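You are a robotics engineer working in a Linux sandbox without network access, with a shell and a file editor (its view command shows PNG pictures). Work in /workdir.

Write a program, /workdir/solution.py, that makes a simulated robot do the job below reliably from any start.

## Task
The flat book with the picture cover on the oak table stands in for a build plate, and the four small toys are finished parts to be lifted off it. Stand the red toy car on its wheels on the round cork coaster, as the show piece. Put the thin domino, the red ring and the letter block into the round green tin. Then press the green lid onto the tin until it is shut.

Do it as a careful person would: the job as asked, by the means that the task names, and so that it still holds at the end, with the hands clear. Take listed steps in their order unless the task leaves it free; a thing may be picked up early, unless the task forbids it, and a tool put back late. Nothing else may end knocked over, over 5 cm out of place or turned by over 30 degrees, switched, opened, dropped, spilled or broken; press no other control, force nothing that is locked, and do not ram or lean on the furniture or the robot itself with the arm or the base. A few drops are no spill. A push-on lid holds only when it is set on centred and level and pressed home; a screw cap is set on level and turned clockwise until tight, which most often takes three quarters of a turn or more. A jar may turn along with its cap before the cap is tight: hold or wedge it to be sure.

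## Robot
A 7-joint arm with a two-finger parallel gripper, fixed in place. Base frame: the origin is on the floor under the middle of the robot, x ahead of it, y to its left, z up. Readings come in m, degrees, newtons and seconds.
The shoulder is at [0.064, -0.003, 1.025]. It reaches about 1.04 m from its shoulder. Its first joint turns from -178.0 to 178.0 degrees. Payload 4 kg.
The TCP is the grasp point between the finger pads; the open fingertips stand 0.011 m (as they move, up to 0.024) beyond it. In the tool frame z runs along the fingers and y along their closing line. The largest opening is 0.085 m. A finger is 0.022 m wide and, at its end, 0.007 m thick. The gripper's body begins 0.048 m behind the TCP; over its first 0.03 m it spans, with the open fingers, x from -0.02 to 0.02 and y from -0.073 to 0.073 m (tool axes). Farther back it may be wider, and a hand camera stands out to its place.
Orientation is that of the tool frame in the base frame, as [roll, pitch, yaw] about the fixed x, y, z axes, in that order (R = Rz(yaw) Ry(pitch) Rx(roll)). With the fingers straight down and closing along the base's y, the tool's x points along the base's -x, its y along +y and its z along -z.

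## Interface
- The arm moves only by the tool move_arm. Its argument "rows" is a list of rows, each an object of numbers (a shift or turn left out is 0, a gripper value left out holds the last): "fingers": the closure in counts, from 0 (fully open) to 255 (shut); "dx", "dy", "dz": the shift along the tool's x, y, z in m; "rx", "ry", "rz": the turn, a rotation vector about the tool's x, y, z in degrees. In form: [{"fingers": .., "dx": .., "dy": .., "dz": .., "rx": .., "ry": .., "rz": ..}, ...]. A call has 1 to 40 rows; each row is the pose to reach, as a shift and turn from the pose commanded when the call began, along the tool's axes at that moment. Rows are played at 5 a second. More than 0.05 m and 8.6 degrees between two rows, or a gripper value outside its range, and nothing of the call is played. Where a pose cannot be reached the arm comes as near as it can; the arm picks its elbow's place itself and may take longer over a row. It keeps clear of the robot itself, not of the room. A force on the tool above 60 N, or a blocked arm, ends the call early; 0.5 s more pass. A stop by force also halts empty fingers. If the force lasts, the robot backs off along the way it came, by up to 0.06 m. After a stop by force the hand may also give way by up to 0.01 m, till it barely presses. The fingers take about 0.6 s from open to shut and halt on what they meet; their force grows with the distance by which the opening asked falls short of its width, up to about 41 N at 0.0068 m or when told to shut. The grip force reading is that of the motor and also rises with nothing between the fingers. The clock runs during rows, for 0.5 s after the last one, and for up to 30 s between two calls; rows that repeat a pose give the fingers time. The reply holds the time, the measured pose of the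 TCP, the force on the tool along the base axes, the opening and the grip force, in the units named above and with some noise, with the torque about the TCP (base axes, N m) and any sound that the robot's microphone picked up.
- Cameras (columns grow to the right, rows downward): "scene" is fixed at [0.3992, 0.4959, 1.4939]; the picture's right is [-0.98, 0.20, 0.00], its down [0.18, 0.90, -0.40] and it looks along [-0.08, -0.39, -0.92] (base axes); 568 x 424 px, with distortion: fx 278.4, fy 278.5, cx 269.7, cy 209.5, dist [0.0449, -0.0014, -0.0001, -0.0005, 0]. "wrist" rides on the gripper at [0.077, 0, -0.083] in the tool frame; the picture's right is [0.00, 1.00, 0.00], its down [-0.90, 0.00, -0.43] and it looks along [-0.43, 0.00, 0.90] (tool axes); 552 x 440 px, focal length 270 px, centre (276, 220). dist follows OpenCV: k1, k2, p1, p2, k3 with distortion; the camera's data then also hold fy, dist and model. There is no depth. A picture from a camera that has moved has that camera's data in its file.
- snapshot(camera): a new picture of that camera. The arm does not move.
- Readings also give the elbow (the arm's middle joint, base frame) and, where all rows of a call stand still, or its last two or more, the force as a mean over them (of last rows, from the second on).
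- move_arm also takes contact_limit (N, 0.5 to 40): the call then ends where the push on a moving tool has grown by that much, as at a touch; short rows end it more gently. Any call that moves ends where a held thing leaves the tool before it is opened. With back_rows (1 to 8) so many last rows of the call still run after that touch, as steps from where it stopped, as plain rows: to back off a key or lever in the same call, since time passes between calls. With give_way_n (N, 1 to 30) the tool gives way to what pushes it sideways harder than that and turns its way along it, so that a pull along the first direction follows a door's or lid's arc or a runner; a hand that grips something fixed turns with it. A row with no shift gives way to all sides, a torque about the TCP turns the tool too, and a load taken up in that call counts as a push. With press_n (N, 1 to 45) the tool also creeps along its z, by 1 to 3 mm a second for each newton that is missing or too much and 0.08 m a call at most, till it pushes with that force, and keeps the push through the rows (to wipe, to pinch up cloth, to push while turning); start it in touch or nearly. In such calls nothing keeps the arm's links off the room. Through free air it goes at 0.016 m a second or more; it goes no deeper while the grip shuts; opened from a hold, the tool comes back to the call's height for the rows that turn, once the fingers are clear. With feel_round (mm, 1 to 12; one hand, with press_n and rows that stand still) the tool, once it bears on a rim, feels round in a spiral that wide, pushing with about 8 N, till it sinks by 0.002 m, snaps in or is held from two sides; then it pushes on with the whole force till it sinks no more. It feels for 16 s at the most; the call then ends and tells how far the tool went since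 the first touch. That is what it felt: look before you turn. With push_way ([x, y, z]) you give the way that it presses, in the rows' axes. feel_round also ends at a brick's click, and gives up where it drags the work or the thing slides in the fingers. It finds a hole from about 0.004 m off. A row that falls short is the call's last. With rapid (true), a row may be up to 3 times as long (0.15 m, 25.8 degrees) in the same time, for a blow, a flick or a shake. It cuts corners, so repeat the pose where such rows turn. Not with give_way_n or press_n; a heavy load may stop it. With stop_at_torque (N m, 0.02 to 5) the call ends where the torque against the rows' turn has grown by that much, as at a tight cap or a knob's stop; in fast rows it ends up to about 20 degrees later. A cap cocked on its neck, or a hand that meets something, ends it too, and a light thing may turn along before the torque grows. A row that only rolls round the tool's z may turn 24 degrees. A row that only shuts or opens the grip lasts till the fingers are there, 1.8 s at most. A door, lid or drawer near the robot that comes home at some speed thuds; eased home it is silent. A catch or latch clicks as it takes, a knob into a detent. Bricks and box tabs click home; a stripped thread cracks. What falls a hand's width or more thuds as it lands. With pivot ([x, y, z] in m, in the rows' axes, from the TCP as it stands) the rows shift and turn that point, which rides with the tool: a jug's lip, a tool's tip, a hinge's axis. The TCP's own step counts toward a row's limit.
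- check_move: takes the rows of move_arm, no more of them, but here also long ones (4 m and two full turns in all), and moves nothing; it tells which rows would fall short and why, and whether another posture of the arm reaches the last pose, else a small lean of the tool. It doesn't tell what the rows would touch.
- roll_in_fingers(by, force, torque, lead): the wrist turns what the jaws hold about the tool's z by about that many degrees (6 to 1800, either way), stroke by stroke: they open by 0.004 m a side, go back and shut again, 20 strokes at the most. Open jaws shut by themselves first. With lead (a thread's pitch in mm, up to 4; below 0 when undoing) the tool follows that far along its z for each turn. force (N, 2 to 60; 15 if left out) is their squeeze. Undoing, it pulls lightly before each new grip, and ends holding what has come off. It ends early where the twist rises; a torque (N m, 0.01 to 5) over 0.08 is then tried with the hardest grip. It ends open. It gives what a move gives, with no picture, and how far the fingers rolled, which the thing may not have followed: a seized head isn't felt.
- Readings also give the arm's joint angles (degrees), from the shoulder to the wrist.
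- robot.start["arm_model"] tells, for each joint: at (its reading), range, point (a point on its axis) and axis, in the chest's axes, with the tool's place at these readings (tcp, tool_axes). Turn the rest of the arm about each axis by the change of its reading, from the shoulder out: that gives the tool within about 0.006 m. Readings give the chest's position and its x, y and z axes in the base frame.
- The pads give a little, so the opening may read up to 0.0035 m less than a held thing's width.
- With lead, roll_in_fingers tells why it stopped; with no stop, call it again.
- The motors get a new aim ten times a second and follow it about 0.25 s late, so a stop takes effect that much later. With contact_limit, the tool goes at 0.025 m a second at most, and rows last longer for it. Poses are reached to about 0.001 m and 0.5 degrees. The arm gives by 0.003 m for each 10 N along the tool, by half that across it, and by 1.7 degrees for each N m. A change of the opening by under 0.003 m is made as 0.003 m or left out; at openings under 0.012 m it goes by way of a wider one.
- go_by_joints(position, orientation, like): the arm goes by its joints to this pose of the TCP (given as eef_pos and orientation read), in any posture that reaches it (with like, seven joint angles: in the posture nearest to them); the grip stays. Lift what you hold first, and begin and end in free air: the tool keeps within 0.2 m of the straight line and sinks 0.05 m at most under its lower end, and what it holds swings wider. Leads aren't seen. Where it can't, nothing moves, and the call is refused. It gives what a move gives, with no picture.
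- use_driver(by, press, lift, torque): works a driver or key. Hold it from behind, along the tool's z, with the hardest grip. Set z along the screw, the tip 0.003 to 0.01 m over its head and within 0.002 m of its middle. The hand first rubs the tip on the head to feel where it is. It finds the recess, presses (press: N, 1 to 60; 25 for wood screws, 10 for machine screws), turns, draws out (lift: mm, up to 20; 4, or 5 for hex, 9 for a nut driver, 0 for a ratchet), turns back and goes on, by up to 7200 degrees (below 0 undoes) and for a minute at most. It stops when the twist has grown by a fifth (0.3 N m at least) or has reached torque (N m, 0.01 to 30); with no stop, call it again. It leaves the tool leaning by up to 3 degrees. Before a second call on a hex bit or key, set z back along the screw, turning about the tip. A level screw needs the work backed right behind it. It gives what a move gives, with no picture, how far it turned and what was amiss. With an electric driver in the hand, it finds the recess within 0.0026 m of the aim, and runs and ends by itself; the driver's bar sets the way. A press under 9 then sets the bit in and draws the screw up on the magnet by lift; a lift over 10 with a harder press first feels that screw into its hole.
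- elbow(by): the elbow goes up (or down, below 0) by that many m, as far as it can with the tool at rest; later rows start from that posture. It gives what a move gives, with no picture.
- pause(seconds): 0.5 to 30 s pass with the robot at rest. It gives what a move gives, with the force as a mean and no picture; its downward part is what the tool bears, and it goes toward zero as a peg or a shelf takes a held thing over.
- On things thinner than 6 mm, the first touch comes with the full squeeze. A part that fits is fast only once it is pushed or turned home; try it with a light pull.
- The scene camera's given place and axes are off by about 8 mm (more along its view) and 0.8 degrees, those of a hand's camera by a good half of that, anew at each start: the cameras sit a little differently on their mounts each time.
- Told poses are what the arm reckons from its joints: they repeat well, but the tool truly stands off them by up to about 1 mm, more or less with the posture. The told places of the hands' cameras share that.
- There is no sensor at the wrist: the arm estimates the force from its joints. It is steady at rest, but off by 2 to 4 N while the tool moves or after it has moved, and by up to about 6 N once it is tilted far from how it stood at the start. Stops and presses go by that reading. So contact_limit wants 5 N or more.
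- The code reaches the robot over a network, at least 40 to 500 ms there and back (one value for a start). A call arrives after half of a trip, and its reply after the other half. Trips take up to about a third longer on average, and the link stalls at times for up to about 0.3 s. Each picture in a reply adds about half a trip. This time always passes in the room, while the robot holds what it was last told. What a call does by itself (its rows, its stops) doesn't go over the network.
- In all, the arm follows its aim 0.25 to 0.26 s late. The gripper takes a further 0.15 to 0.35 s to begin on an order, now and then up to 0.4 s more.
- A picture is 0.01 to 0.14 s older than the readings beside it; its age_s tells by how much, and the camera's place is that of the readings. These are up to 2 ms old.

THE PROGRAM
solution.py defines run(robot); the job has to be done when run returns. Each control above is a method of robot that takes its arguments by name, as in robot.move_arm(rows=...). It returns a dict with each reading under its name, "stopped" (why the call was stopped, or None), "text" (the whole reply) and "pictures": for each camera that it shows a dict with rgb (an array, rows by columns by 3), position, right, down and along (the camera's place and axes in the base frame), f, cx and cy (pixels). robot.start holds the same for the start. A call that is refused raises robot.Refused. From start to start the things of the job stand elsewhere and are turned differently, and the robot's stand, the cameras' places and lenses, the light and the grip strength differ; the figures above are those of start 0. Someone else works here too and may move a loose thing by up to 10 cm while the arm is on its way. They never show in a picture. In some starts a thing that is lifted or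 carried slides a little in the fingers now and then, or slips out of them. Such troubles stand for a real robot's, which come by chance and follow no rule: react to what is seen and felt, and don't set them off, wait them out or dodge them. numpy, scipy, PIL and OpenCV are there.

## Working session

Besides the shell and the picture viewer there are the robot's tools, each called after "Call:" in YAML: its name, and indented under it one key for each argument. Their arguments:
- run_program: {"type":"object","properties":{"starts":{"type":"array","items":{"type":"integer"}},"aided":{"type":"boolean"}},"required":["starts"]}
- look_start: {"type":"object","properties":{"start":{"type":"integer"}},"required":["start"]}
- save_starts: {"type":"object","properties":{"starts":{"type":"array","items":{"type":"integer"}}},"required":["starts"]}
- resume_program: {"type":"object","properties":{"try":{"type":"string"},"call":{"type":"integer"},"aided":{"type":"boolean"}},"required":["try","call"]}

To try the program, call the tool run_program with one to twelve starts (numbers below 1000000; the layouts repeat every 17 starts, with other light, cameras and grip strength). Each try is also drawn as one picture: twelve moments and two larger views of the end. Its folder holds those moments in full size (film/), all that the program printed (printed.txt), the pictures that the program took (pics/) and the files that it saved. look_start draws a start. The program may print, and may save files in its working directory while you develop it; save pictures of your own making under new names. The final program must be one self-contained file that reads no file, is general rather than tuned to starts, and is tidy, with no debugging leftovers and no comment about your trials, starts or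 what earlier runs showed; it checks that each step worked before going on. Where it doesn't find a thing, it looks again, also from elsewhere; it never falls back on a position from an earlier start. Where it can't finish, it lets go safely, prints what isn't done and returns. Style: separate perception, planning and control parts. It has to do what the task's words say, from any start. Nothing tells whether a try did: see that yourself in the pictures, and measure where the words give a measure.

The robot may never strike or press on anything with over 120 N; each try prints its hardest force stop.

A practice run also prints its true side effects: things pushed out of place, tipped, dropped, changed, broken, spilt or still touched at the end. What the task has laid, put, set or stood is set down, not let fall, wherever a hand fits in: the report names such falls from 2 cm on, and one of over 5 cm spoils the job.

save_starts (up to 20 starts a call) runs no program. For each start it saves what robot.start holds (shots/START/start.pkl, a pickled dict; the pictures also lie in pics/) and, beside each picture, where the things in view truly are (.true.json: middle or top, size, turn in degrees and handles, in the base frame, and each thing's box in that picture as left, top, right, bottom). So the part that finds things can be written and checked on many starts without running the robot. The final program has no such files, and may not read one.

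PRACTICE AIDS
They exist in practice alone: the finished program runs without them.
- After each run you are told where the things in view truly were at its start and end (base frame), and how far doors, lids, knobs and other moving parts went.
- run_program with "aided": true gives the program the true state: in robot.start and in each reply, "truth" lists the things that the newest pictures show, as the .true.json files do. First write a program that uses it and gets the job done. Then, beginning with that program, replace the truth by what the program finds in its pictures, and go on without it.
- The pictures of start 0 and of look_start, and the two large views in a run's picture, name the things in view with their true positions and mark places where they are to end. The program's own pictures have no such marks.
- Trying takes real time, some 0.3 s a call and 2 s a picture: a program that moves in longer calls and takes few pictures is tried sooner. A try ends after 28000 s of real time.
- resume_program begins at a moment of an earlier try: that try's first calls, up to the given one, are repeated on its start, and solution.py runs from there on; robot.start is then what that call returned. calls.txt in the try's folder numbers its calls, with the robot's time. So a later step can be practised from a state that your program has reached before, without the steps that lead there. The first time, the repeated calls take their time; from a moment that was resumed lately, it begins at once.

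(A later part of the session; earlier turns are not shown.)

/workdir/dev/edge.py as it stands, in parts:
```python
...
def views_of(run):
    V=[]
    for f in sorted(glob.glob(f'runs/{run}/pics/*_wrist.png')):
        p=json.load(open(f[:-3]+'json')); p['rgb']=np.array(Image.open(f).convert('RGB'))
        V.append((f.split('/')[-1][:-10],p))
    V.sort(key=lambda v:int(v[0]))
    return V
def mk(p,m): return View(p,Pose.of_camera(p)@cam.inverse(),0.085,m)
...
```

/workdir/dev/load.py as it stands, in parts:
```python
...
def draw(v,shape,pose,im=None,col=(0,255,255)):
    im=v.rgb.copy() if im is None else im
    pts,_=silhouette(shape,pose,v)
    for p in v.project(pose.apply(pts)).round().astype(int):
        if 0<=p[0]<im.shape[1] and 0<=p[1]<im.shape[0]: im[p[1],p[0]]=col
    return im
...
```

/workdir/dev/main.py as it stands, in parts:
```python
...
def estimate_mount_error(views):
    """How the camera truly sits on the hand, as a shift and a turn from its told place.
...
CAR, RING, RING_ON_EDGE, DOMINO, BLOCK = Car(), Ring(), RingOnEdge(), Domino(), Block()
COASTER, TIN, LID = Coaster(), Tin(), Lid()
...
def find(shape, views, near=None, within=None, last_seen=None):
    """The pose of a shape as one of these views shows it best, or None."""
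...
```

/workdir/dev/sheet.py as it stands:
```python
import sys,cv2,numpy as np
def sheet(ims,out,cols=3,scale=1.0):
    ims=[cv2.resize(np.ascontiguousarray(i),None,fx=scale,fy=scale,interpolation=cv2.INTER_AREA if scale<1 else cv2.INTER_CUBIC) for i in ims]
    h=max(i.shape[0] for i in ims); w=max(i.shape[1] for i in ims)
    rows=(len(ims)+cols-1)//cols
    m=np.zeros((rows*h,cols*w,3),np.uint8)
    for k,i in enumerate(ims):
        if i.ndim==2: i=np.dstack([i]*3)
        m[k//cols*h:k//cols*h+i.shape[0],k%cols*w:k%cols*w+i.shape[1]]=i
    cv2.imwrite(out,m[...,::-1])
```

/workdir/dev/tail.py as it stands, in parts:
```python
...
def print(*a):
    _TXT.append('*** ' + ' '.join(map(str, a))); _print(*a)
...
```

View /workdir/dev/v.png

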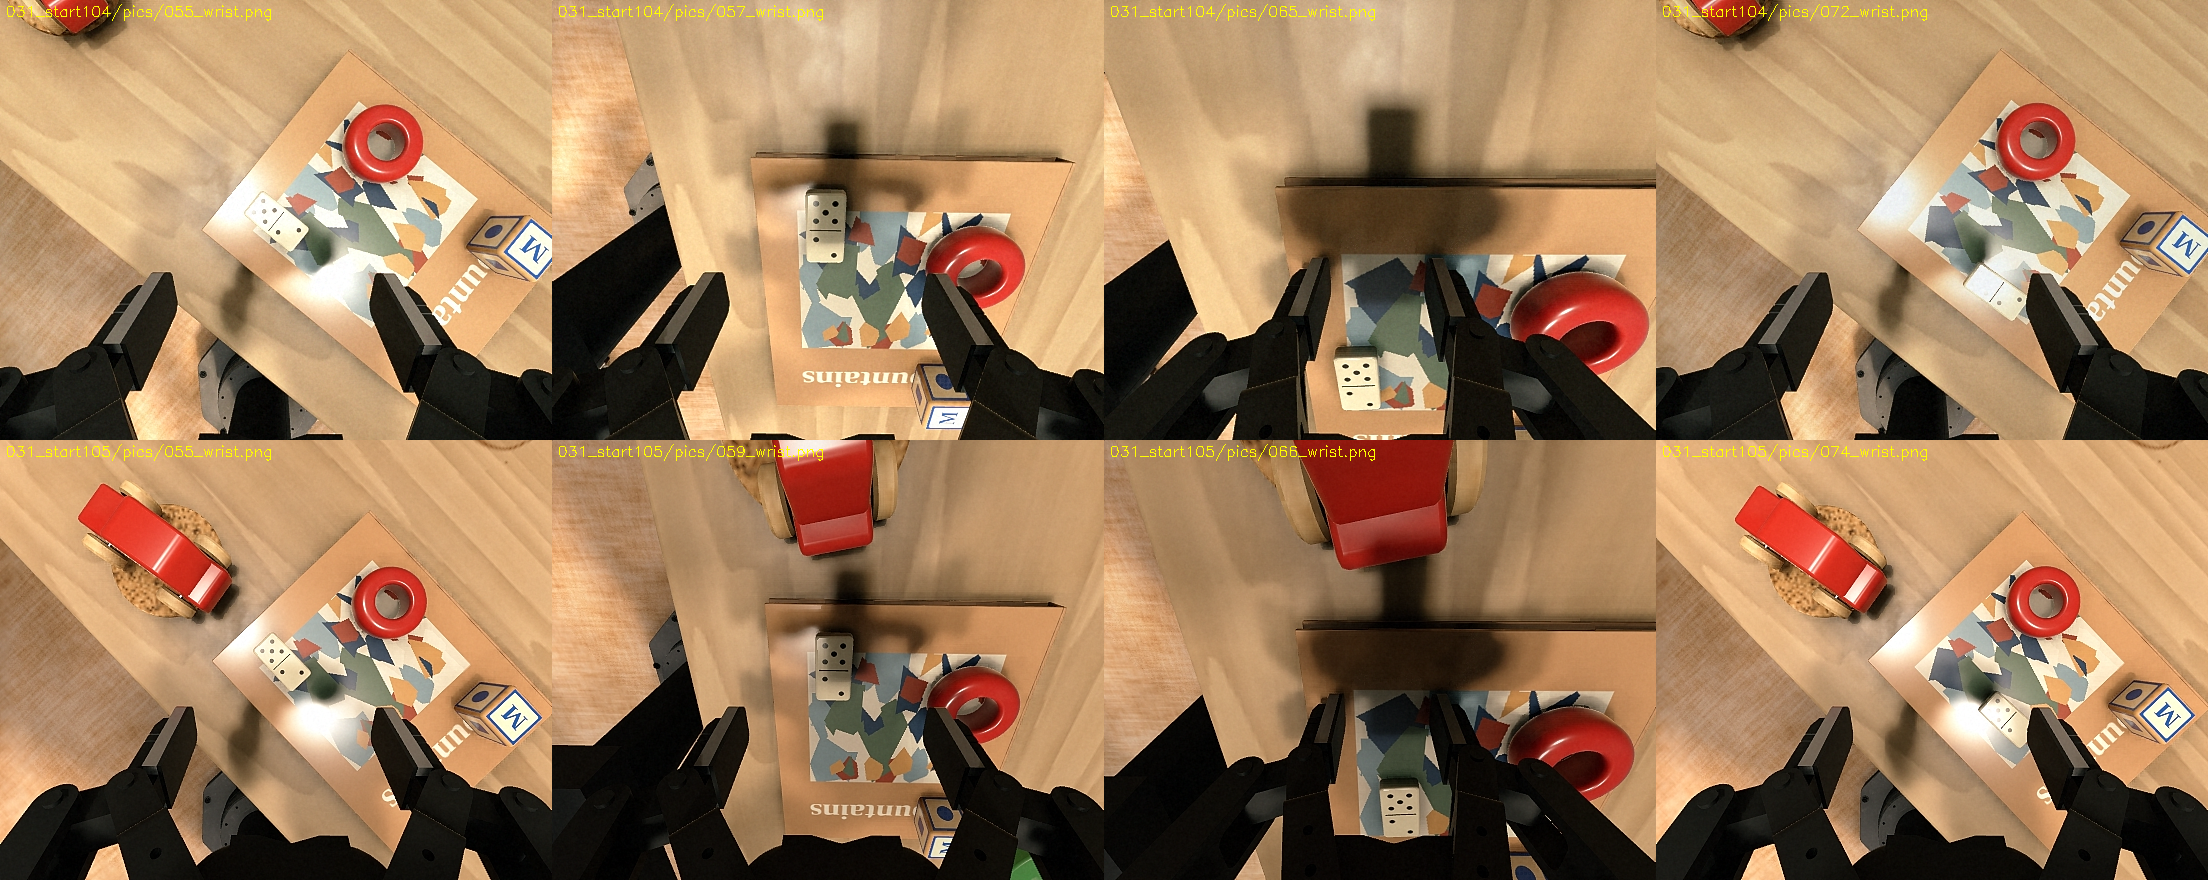

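```bash
cd /workdir && cat > dev/replay129.py <<'E'
from load import *
from edge import views_of,mk
V=views_of('035_start129')
m,n=estimate_mount_error([mk(p,np.zeros(6)) for _,p in V[1:7]]); print(m,n)
ims=[]
for k,(name,p) in enumerate(V):
    if 12<=k<=43:
        v=mk(p,m); r={s.name.split()[-1]:find(s,[v]) for s in (DOMINO,BLOCK,TIN)}
        print(k,name,v.camera.position.round(2),{a:b.position.round(3).tolist() for a,b in r.items() if b})
        im=v.rgb.copy()
        if r['domino']: draw(v,DOMINO,r['domino'],im)
        im=cv2.resize(im,None,fx=0.55,fy=0.55,interpolation=cv2.INTER_AREA); cv2.putText(im,str(k),(4,14),0,0.5,(255,255,0),1)
        if k<36: ims.append(im)
sheet(ims,'dev/v.png',6)
E
python dev/replay129.py
```

```text
[-0.0021 -0.0025 -0.0025 -0.0076 -0.0071 -0.0046] 341
12 054 [0.46 0.71 1.04] {}
13 056 [0.38 0.34 0.99] {'domino': [0.38, 0.335, 0.772], 'block': [0.476, 0.19, 0.772]}
14 059 [0.38 0.42 0.93] {'domino': [0.384, 0.259, 0.775]}
15 061 [0.39 0.26 1.  ] {'domino': [0.384, 0.257, 0.771], 'block': [0.475, 0.19, 0.772]}
16 064 [0.37 0.34 0.93] {'domino': [0.384, 0.258, 0.775]}
17 070 [0.38 0.34 0.88] {'domino': [0.384, 0.258, 0.775]}
18 077 [0.56 0.04 0.98] {'block': [0.474, 0.191, 0.773], 'tin': [0.434, 0.026, 0.76]}
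19 079 [0.51 0.03 1.04] {'block': [0.474, 0.192, 0.773], 'tin': [0.434, 0.025, 0.76]}
20 091 [0.48 0.03 0.98] {'domino': [0.478, 0.028, 0.763], 'block': [0.474, 0.191, 0.773], 'tin': [0.434, 0.025, 0.76]}
21 095 [0.48 0.17 1.03] {'block': [0.475, 0.19, 0.772], 'tin': [0.435, 0.027, 0.76]}
22 097 [0.44 0.11 1.08] {'domino': [0.48, 0.03, 0.765], 'block': [0.475, 0.191, 0.772]}
23 101 [0.55 0.04 0.93] {'domino': [0.478, 0.029, 0.761], 'tin': [0.434, 0.025, 0.76]}
24 108 [0.55 0.04 0.88] {}
25 112 [0.55 0.04 0.98] {'block': [0.474, 0.191, 0.773], 'tin': [0.435, 0.026, 0.76]}
26 123 [0.48 0.03 0.98] {'domino': [0.475, 0.168, 0.811], 'block': [0.474, 0.191, 0.773], 'tin': [0.434, 0.025, 0.76]}
27 126 [0.48 0.17 1.03] {'block': [0.475, 0.19, 0.772], 'tin': [0.434, 0.027, 0.76]}
28 129 [0.44 0.11 1.08] {'domino': [0.482, 0.029, 0.765], 'block': [0.475, 0.191, 0.773]}
29 132 [0.55 0.04 0.93] {'domino': [0.48, 0.029, 0.762], 'tin': [0.434, 0.025, 0.76]}
30 138 [0.55 0.04 0.88] {}
31 142 [0.55 0.03 0.98] {'block': [0.474, 0.191, 0.773]}
32 145 [0.51 0.03 1.04] {'block': [0.474, 0.191, 0.772], 'tin': [0.434, 0.025, 0.76]}
33 156 [0.48 0.03 0.98] {'domino': [0.479, 0.028, 0.759], 'block': [0.474, 0.191, 0.772], 'tin': [0.434, 0.025, 0.76]}
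34 159 [0.48 0.32 1.  ] {}
35 163 [0.54 0.36 0.93] {}
36 168 [0.54 0.36 0.88] {}
37 174 [ 0.46 -0.01  0.97] {'domino': [0.479, 0.029, 0.766], 'tin': [0.436, 0.025, 0.76]}
38 183 [0.47 0.07 0.99] {'domino': [0.48, 0.028, 0.759], 'block': [0.474, 0.191, 0.772], 'tin': [0.433, 0.026, 0.76]}
39 185 [0.48 0.19 1.02] {'block': [0.474, 0.19, 0.772], 'tin': [0.423, 0.062, 0.76]}
40 188 [0.47 0.27 0.94] {'block': [0.475, 0.19, 0.773]}
41 194 [0.47 0.27 0.89] {'block': [0.475, 0.19, 0.773]}
42 199 [0.45 0.06 0.98] {'domino': [0.479, 0.028, 0.763], 'tin': [0.433, 0.025, 0.76]}
43 208 [ 0.47 -0.01  1.  ] {'domino': [0.48, 0.03, 0.761], 'block': [0.414, -0.014, 0.764], 'tin': [0.434, 0.025, 0.76]}
```

View /workdir/dev/v.png

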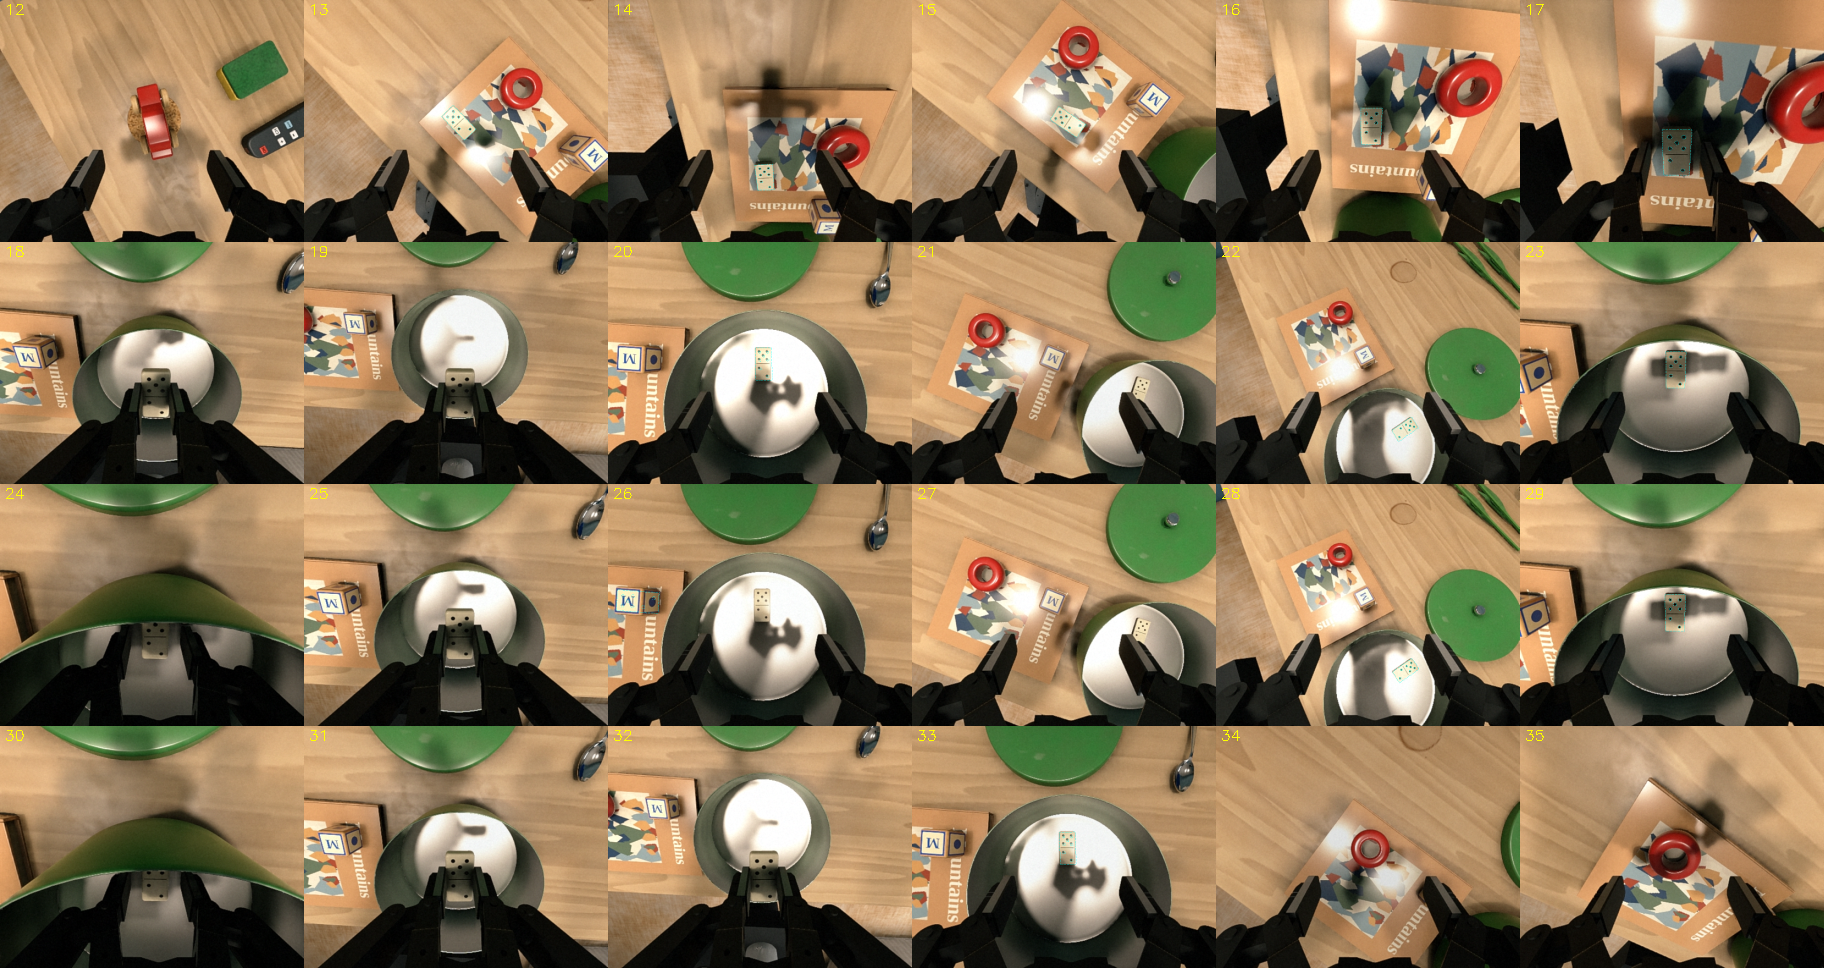

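```bash
cd /workdir && ls dev src && cat src/e_job.py
```

```text
dev:
aided1.py
b1.py
b10.py
b2.py
b3.py
b4.py
b5.py
b9.py
bench.py
build.sh
cam.py
drop.py
ed.py
edge.py
feat.py
feat2.pkl
feat2.py
feat3.pkl
feat3.py
final_v1.py
final_v2.py
fp.py
fp_edge.py
hook.py
inhand.py
intin.py
joints.py
lib0.py
lib1.py
lidtin.pkl
load.py
logsheet.py
main.py
mkhook.py
mont.py
mounts.pkl
pics.py
replay.py
replay129.py
res.pkl
sheet.py
slides.py
summ.py
t1.py
t10.py
t11.py
t12.py
t13.py
t14.py
t15.py
t16.py
t17.py
t18.py
t19.py
t2.py
t20.py
t21.py
t22.py
t23.py
t24.py
t25.py
t26.py
t27.py
t3.py
t4.py
t5.py
t6.py
t7.py
t8.py
t9.py
t_cal.py
t_carmodel.py
t_dims.py
t_find.py
t_model.py
t_show.py
tail.py
tiltcount.py
v.png

src:
a_head.py
b_perc.py
c_plan.py
d_ctrl.py
e_job.py

# ======================================================================================
# The job
# ======================================================================================

TOYS = (DOMINO, RING, BLOCK)
HOVER = 0.05        # the height over a grasp or a set-down from which the hand takes a last look
NEARBY = 0.13       # how far from its last place a thing is sought first
SLIDE = 0.014       # how much lower than it was gripped a thing may come to hang
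TOUCH, BUMP = 5, 8  # the forces that end a creeping and a careful move
TRIES = 6


class Job:
    def __init__(self, robot):
        self.planner = Planner(robot.start)
        self.arm = Arm(robot, self.planner)
        self.mount_error = np.zeros(6)
        self.places = {}            # where each thing that is not in the hand was last seen
        self.failed_grasps = {shape: [] for shape in HOLDS}
        self.contents = {}          # the poses of the toys in the tin, from the middle of its foot
        self.fallen = set()         # the names of things that fell and were not set down since
        self.load = None
        self.lid_origin = None      # the tool's pose when it took the lid off the table
        self.is_calibrated = False

    # ---- Moving and looking

    def travel(self, goal, tolerance=ROUGHLY):
        """Go to a pose over the things on the table."""
        hang, girth, pace = HAND_HANG, HAND_GIRTH, BRISK
        if self.load:
            body = (self.arm.tool @ self.load.grip).apply(self.load.shape.envelope)
            hang = max(hang, self.arm.tool.position[2] - body[:, 2].min())
            girth, pace = max(girth, self.load.shape.radius + 0.02), STEADY
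        *corners, end = route(self.arm.tool, goal, self.places, hang, girth)
        for corner in corners:
            self.arm.move(corner, pace)
        self.arm.move(end, pace, tolerance)

    def look(self):
        return View(self.arm.picture(), self.arm.tool, self.arm.opening, self.mount_error)

    def look_past_load(self):
        view = self.look()
        if self.load:
            for sag in (0.0, SLIDE):
                held = (self.arm.tool @ self.load.grip).raised(-sag)
                view.hide(held.apply(self.load.shape.envelope))
        return view

    def look_from(self, viewpoint):
        """Take a picture from a viewpoint, or from as near to it as the arm gets."""
        def reaches(goal):
            with suppress(OutOfReach):
                self.travel(goal)
                return True
            return False

        if (not reaches(viewpoint) or self.arm.is_wound_up) and not self.load:
            rest = self.planner.resting_pose(viewpoint.position)
            reaches(self.arm.tool.raised(rest.position[2] - self.arm.tool.position[2]))
            self.arm.unfold(rest)
            reaches(viewpoint)
        return self.look_past_load()

    def spot(self, shape, views, near=None, within=NEARBY):
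        """Find a thing in these views and note its place; returns the pose or None."""
        pose = find(shape, views, near, within, self.places.get(shape))
        if pose is not None:
            self.places[shape] = pose
        return pose

    def last_stance(self, shapes):
        return next((shape for shape in shapes if shape in self.places), shapes[0])

    def search(self, shapes):
        """Look for a thing, in any of these stances, from one viewpoint after another.

        Returns the stance in which it is found, its pose and the view that shows it.
        """
        last = self.last_stance(shapes)
        for viewpoint in self.planner.search_views(last, self.places.get(last)):
            view = self.look_from(viewpoint)
            if last is COASTER and CAR in self.places:
                view.hide(self.places[CAR].apply(CAR.envelope))
            for shape in shapes:
                pose = self.spot(shape, [view])
                if pose is not None:
                    if shape is not last:
                        self.places.pop(last, None)
                    return shape, pose, view
        raise Setback(f"the {last.name} is nowhere to be seen")

    def locate(self, shape):
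        """Search for a thing in one stance; returns its pose and the view."""
        return self.search([shape])[1:]

    def place_of(self, shape):
        return self.places.get(shape) or self.locate(shape)[0]

    def approach(self, shape, hand_for):
        """Go to hand_for(the thing's pose), and follow the thing until it is seen to stay."""
        pose = self.place_of(shape)
        for _ in range(TRIES):
            self.travel(hand_for(pose))
            seen = self.spot(shape, [self.look_past_load()], pose.position) or self.locate(shape)[0]
            if is_same_place(shape, seen, pose):
                self.travel(hand_for(seen))
                return seen
            pose = seen
        raise Setback(f"the {shape.name} does not stay in one place")

    def has_moved(self, shape, pose, by):
        """Whether one more look shows the thing not at this pose, but farther than that from it."""
        views = [self.look_past_load()]
        seen = self.spot(shape, views, pose.position, by) or self.spot(shape, views, pose.position)
        return seen is not None and level_distance(seen.position, pose.position) > by

    # ---- Taking and setting down

    def choose_grasp(self, shape, pose, least_lean):
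        others = {other: place for other, place in self.places.items() if other is not shape}
        return self.planner.grasp(shape, pose, others, least_lean, heading_of(self.arm.tool),
                                  self.failed_grasps[shape])

    def measure(self, shape, least_lean):
        """Look at a thing from afar and from over its grasp; returns the pose that fits both.

        Where it can't be made out from close by, as when it lies aslant, the hand stays higher.
        """
        for hover in HOVER * np.array([1, 1, 2, 2, 3, 3]):
            from_afar, far_view = self.locate(shape)
            grasp = self.choose_grasp(shape, from_afar, least_lean)
            self.travel(grasp.tool.raised(hover))
            close_view = self.look()
            seen = self.spot(shape, [close_view], from_afar.position)
            pose = refine(shape, seen or from_afar, [far_view, close_view]) or seen
            if pose and is_same_place(shape, pose, from_afar):
                self.places[shape] = pose
                return pose
            if seen is None:
                self.failed_grasps[shape].append(grasp)
        raise Setback(f"the {shape.name} can't be made out from close by")

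    def pick(self, shape, least_lean=0):
        """Take a thing and lift it a little."""
        self.arm.open(FULL_OPENING)
        pose = self.measure(shape, least_lean)
        grasp = self.choose_grasp(shape, pose, least_lean)
        self.arm.open(grasp.opening)
        self.travel(grasp.tool.raised(HOVER), EXACTLY)
        try:
            self.take_hold(shape, pose, grasp)
        except Setback:
            self.failed_grasps[shape].append(grasp)
            raise
        del self.places[shape]
        self.load = Load(shape, grasp.hold, grasp.tool.inverse() @ pose, self.arm.tool)
        self.arm.move(self.arm.tool.raised(0.03), 2 * CAREFUL)

    def take_hold(self, shape, pose, grasp):
        """Come down on a thing, see that it is still there, and shut the fingers on it."""
        # Where a full grip has failed, as at the book's edge, a shallow one is worth a try.
        most_rise = 0.02 if self.failed_grasps[shape] else 0.006
        if self.straddle(grasp, feel_for_ground=shape is DOMINO) > most_rise:
            raise Setback(f"something is in the way of the fingers at the {shape.name}")
        if self.has_moved(shape, pose, by=0.012):
            raise Setback(f"the {shape.name} has moved")
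        if not self.arm.grip(grasp.hold.width):
            self.arm.open(grasp.opening)
            raise Setback(f"the fingers did not catch the {shape.name}")

    def straddle(self, grasp, feel_for_ground):
        """Lower the open fingers round a thing; returns how far over the grasp they must stay."""
        lowest = grasp.tool.raised(-0.012 if feel_for_ground else 0.0)
        if not (self.arm.feel_toward(grasp.tool.raised(0.005), CAREFUL, BUMP)
                or self.arm.feel_toward(lowest, CREEPING, TOUCH)):
            return 0.0
        forward_swing = fingertip_reach(grasp.hold.width) - fingertip_reach(grasp.opening)
        rise = self.arm.tool.position[2] + forward_swing + 0.001 - grasp.tool.position[2]
        self.arm.move(grasp.tool.raised(rise), CAREFUL, EXACTLY)
        return rise

    def regard_load(self):
        """See how the held thing truly sits between the fingers."""
        shape, tool, view = self.load.shape, self.arm.tool, self.look()
        sighting = fit(shape, tool @ self.load.grip, [view], shape.freedom, doubt=0.01)
        if sighting.support >= shape.least_support:
            self.load = replace(self.load, grip=tool.inverse() @ sighting.pose)

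    def lower(self, goal):
        """Lower the load until it rests; returns how far over the goal the tool then is."""
        self.arm.move(Pose(at_height(goal.position, self.arm.tool.position[2]), goal.axes),
                      CAREFUL, EXACTLY)
        if not (self.arm.feel_toward(goal.raised(SLIDE), CAREFUL, BUMP)
                or self.arm.feel_toward(goal.raised(-0.02), CREEPING, TOUCH)):
            raise Setback(f"the {self.load.shape.name} came to rest on nothing")
        return self.arm.tool.position[2] - goal.position[2]

    def release(self, rise):
        """Let go of the load where it rests and draw the hand straight up."""
        shape, hold = self.load.shape, self.load.hold
        self.places[shape] = self.arm.tool @ self.load.grip
        self.fallen.discard(shape.name)
        self.load = None
        self.arm.open(hold.width + hold.release)
        self.arm.move(self.arm.tool.raised(rise), STEADY)

    def recover(self):
        """After a setback, put back what is still held and bring the empty hand up."""
        if self.load and self.arm.held_width:
            self.arm.move(self.arm.tool.raised(0.02), CAREFUL)
            self.travel(self.load.origin.raised(HOVER))
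            self.lower(self.load.origin)
            self.release(0.03)
        if self.load:
            lost_at = (self.arm.tool @ self.load.grip).position
            self.places[self.load.shape] = Pose.level(at_height(lost_at, TABLE_TOP + 0.015))
            if lost_at[2] > TABLE_TOP + 0.02:
                self.fallen.add(self.load.shape.name)
            self.load = None
        clear = TABLE_TOP + TIN.height + LID.height + HAND_HANG
        self.arm.move(self.arm.tool.raised(max(0.01, clear - self.arm.tool.position[2])), STEADY)

    # ---- The steps, and the checks of their results

    def survey(self):
        """Look over the table, learn how the camera sits on the hand, and find the things."""
        viewpoints = self.planner.overviews()
        self.arm.unfold(viewpoints[0])
        overviews = [self.look_from(viewpoint) for viewpoint in viewpoints]
        car = self.spot(CAR, overviews) or self.locate(CAR)[0]
        close_views = [self.look_from(viewpoint)
                       for viewpoint in self.planner.calibration_views(car.position)]
        self.mount_error, matches = estimate_mount_error(overviews + close_views)
        self.is_calibrated = matches >= 80
        for shape in (TIN, LID, COASTER):
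            self.spot(shape, overviews)
        for toy in TOYS:
            self.spot(toy, close_views, car.position, 0.22)

    def stand_car(self):
        def on_coaster(coaster):
            top = coaster.position + COASTER.height * UP
            return self.planner.set_down_pose(top, self.load.grip, swing)

        def short_of_coaster(coaster):
            tool = on_coaster(coaster)
            return tool.shifted(-0.11 * level_vector(heading_of(tool))).raised(HOVER)

        middle = np.mean([self.place_of(shape).position for shape in (TIN, LID)], axis=0)
        lean, swing = self.planner.way_to(self.place_of(COASTER).position, middle)
        self.pick(CAR, lean)
        for _ in range(TRIES):
            coaster = self.approach(COASTER, short_of_coaster)
            self.travel(on_coaster(coaster).raised(0.025))
            if not self.has_moved(COASTER, coaster, by=0.006):
                break
        if self.lower(on_coaster(coaster)) > SLIDE + 0.004:
            raise Setback("something is in the way over the coaster")
        self.release(0.06)

    def car_is_standing(self):
        self.arm.open(FULL_OPENING)
        car, view = self.locate(CAR)
        view.hide(car.apply(CAR.envelope))
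        return stands_on_coaster(car, self.spot(COASTER, [view]) or self.locate(COASTER)[0])

    def stow(self, toy):
        def in_slot(tin):
            return self.planner.slot_pose(self.load, tin, self.contents)

        over_rim = TIN.height + 0.02
        self.place_of(TIN)
        self.pick(self.last_stance(stances(toy)))
        tin = self.approach(TIN, lambda tin: in_slot(tin).raised(over_rim))
        self.arm.move(in_slot(tin).raised(0.035), STEADY)
        if self.lower(in_slot(tin)) > 0.03:
            raise Setback("something is in the way in the tin")
        self.release(over_rim)

    def is_stowed(self, toy):
        self.arm.open(FULL_OPENING)
        stance, pose, view = self.search(stances(toy))
        tin = self.spot(TIN, [view]) or self.locate(TIN)[0]
        if lies_in_tin(pose, tin):
            self.contents[stance] = pose.shifted(-tin.position)
        return stance in self.contents

    def shut_tin(self):
        self.arm.open(FULL_OPENING)
        is_covered = self.lid_origin is not None and covers(self.locate(LID)[0], self.places[TIN])
        tin = self.places[TIN] if is_covered else self.locate(TIN)[0]
        self.pick(LID)
        if is_covered:
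            self.load = replace(self.load, origin=self.lid_origin)
        self.lid_origin = self.load.origin
        self.seat_lid(tin)
        self.press_lid()
        self.release(0.06)

    def seat_lid(self, tin):
        """Lower the lid over the rim. Where it lands on the rim, try a little to each side."""
        for offset in (np.zeros(3), *circle(0.0025, count=6)):
            seat = tin.position + offset + LID.seat * UP
            self.travel(self.planner.set_down_pose(seat, self.load.grip).raised(0.035))
            self.regard_load()
            gap = self.lower(self.planner.set_down_pose(seat, self.load.grip))
            if gap < 0.005 or self.arm.heard_snap:
                return
        raise Setback("the lid does not slip over the rim")

    def press_lid(self):
        """Press ever harder until the lid snaps home; ease off, but not so far as to lift it."""
        for force in (15, 28, 42):
            self.arm.press_down(force)
            if self.arm.heard_snap:
                break
        self.arm.press_down(10)
        if not self.arm.heard_snap:
            raise Setback("the lid does not snap home")

    def tin_is_shut(self):
        self.arm.open(FULL_OPENING)
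        return self.arm.heard_snap and sits_on_tin(self.locate(LID)[0], self.places[TIN])

    def accomplish(self, act, is_done):
        """Act until the check finds the step done; returns whether it came to that."""
        for _ in range(TRIES):
            self.survive(act)
            if self.survive(is_done):
                return True
        return False

    def survive(self, action):
        """Returns the action's result, or None after recovering from a setback."""
        for recovery in (None, *[self.recover] * 3):
            try:
                return recovery() if recovery else action()
            except Setback as setback:
                print(f"Setback: {setback}.")
        return None

    def withdraw(self):
        self.survive(self.recover)
        self.survive(partial(self.travel, self.planner.overviews()[1]))


def run(robot):
    job = Job(robot)
    steps = [("surveying the table", job.survey, lambda: job.is_calibrated),
             ("standing the car on the coaster", job.stand_car, job.car_is_standing),
             *[(f"putting the {toy.name} into the tin", partial(job.stow, toy),
                partial(job.is_stowed, toy)) for toy in TOYS],
             ("shutting the tin", job.shut_tin, job.tin_is_shut)]
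    for index, (_, act, is_done) in enumerate(steps):
        if not job.accomplish(act, is_done):
            print("Not done: " + "; ".join(name for name, _, _ in steps[index:]) + ".")
            break
    else:
        if job.survive(job.car_is_standing) or job.accomplish(job.stand_car, job.car_is_standing):
            print("Done: the car stands on the coaster, and the toys are in the shut tin.")
        else:
            print("Not done: the car no longer stands on the coaster.")
    for name in job.fallen:
        print(f"The {name} slipped from the fingers and lies where it fell.")
    job.withdraw()
```

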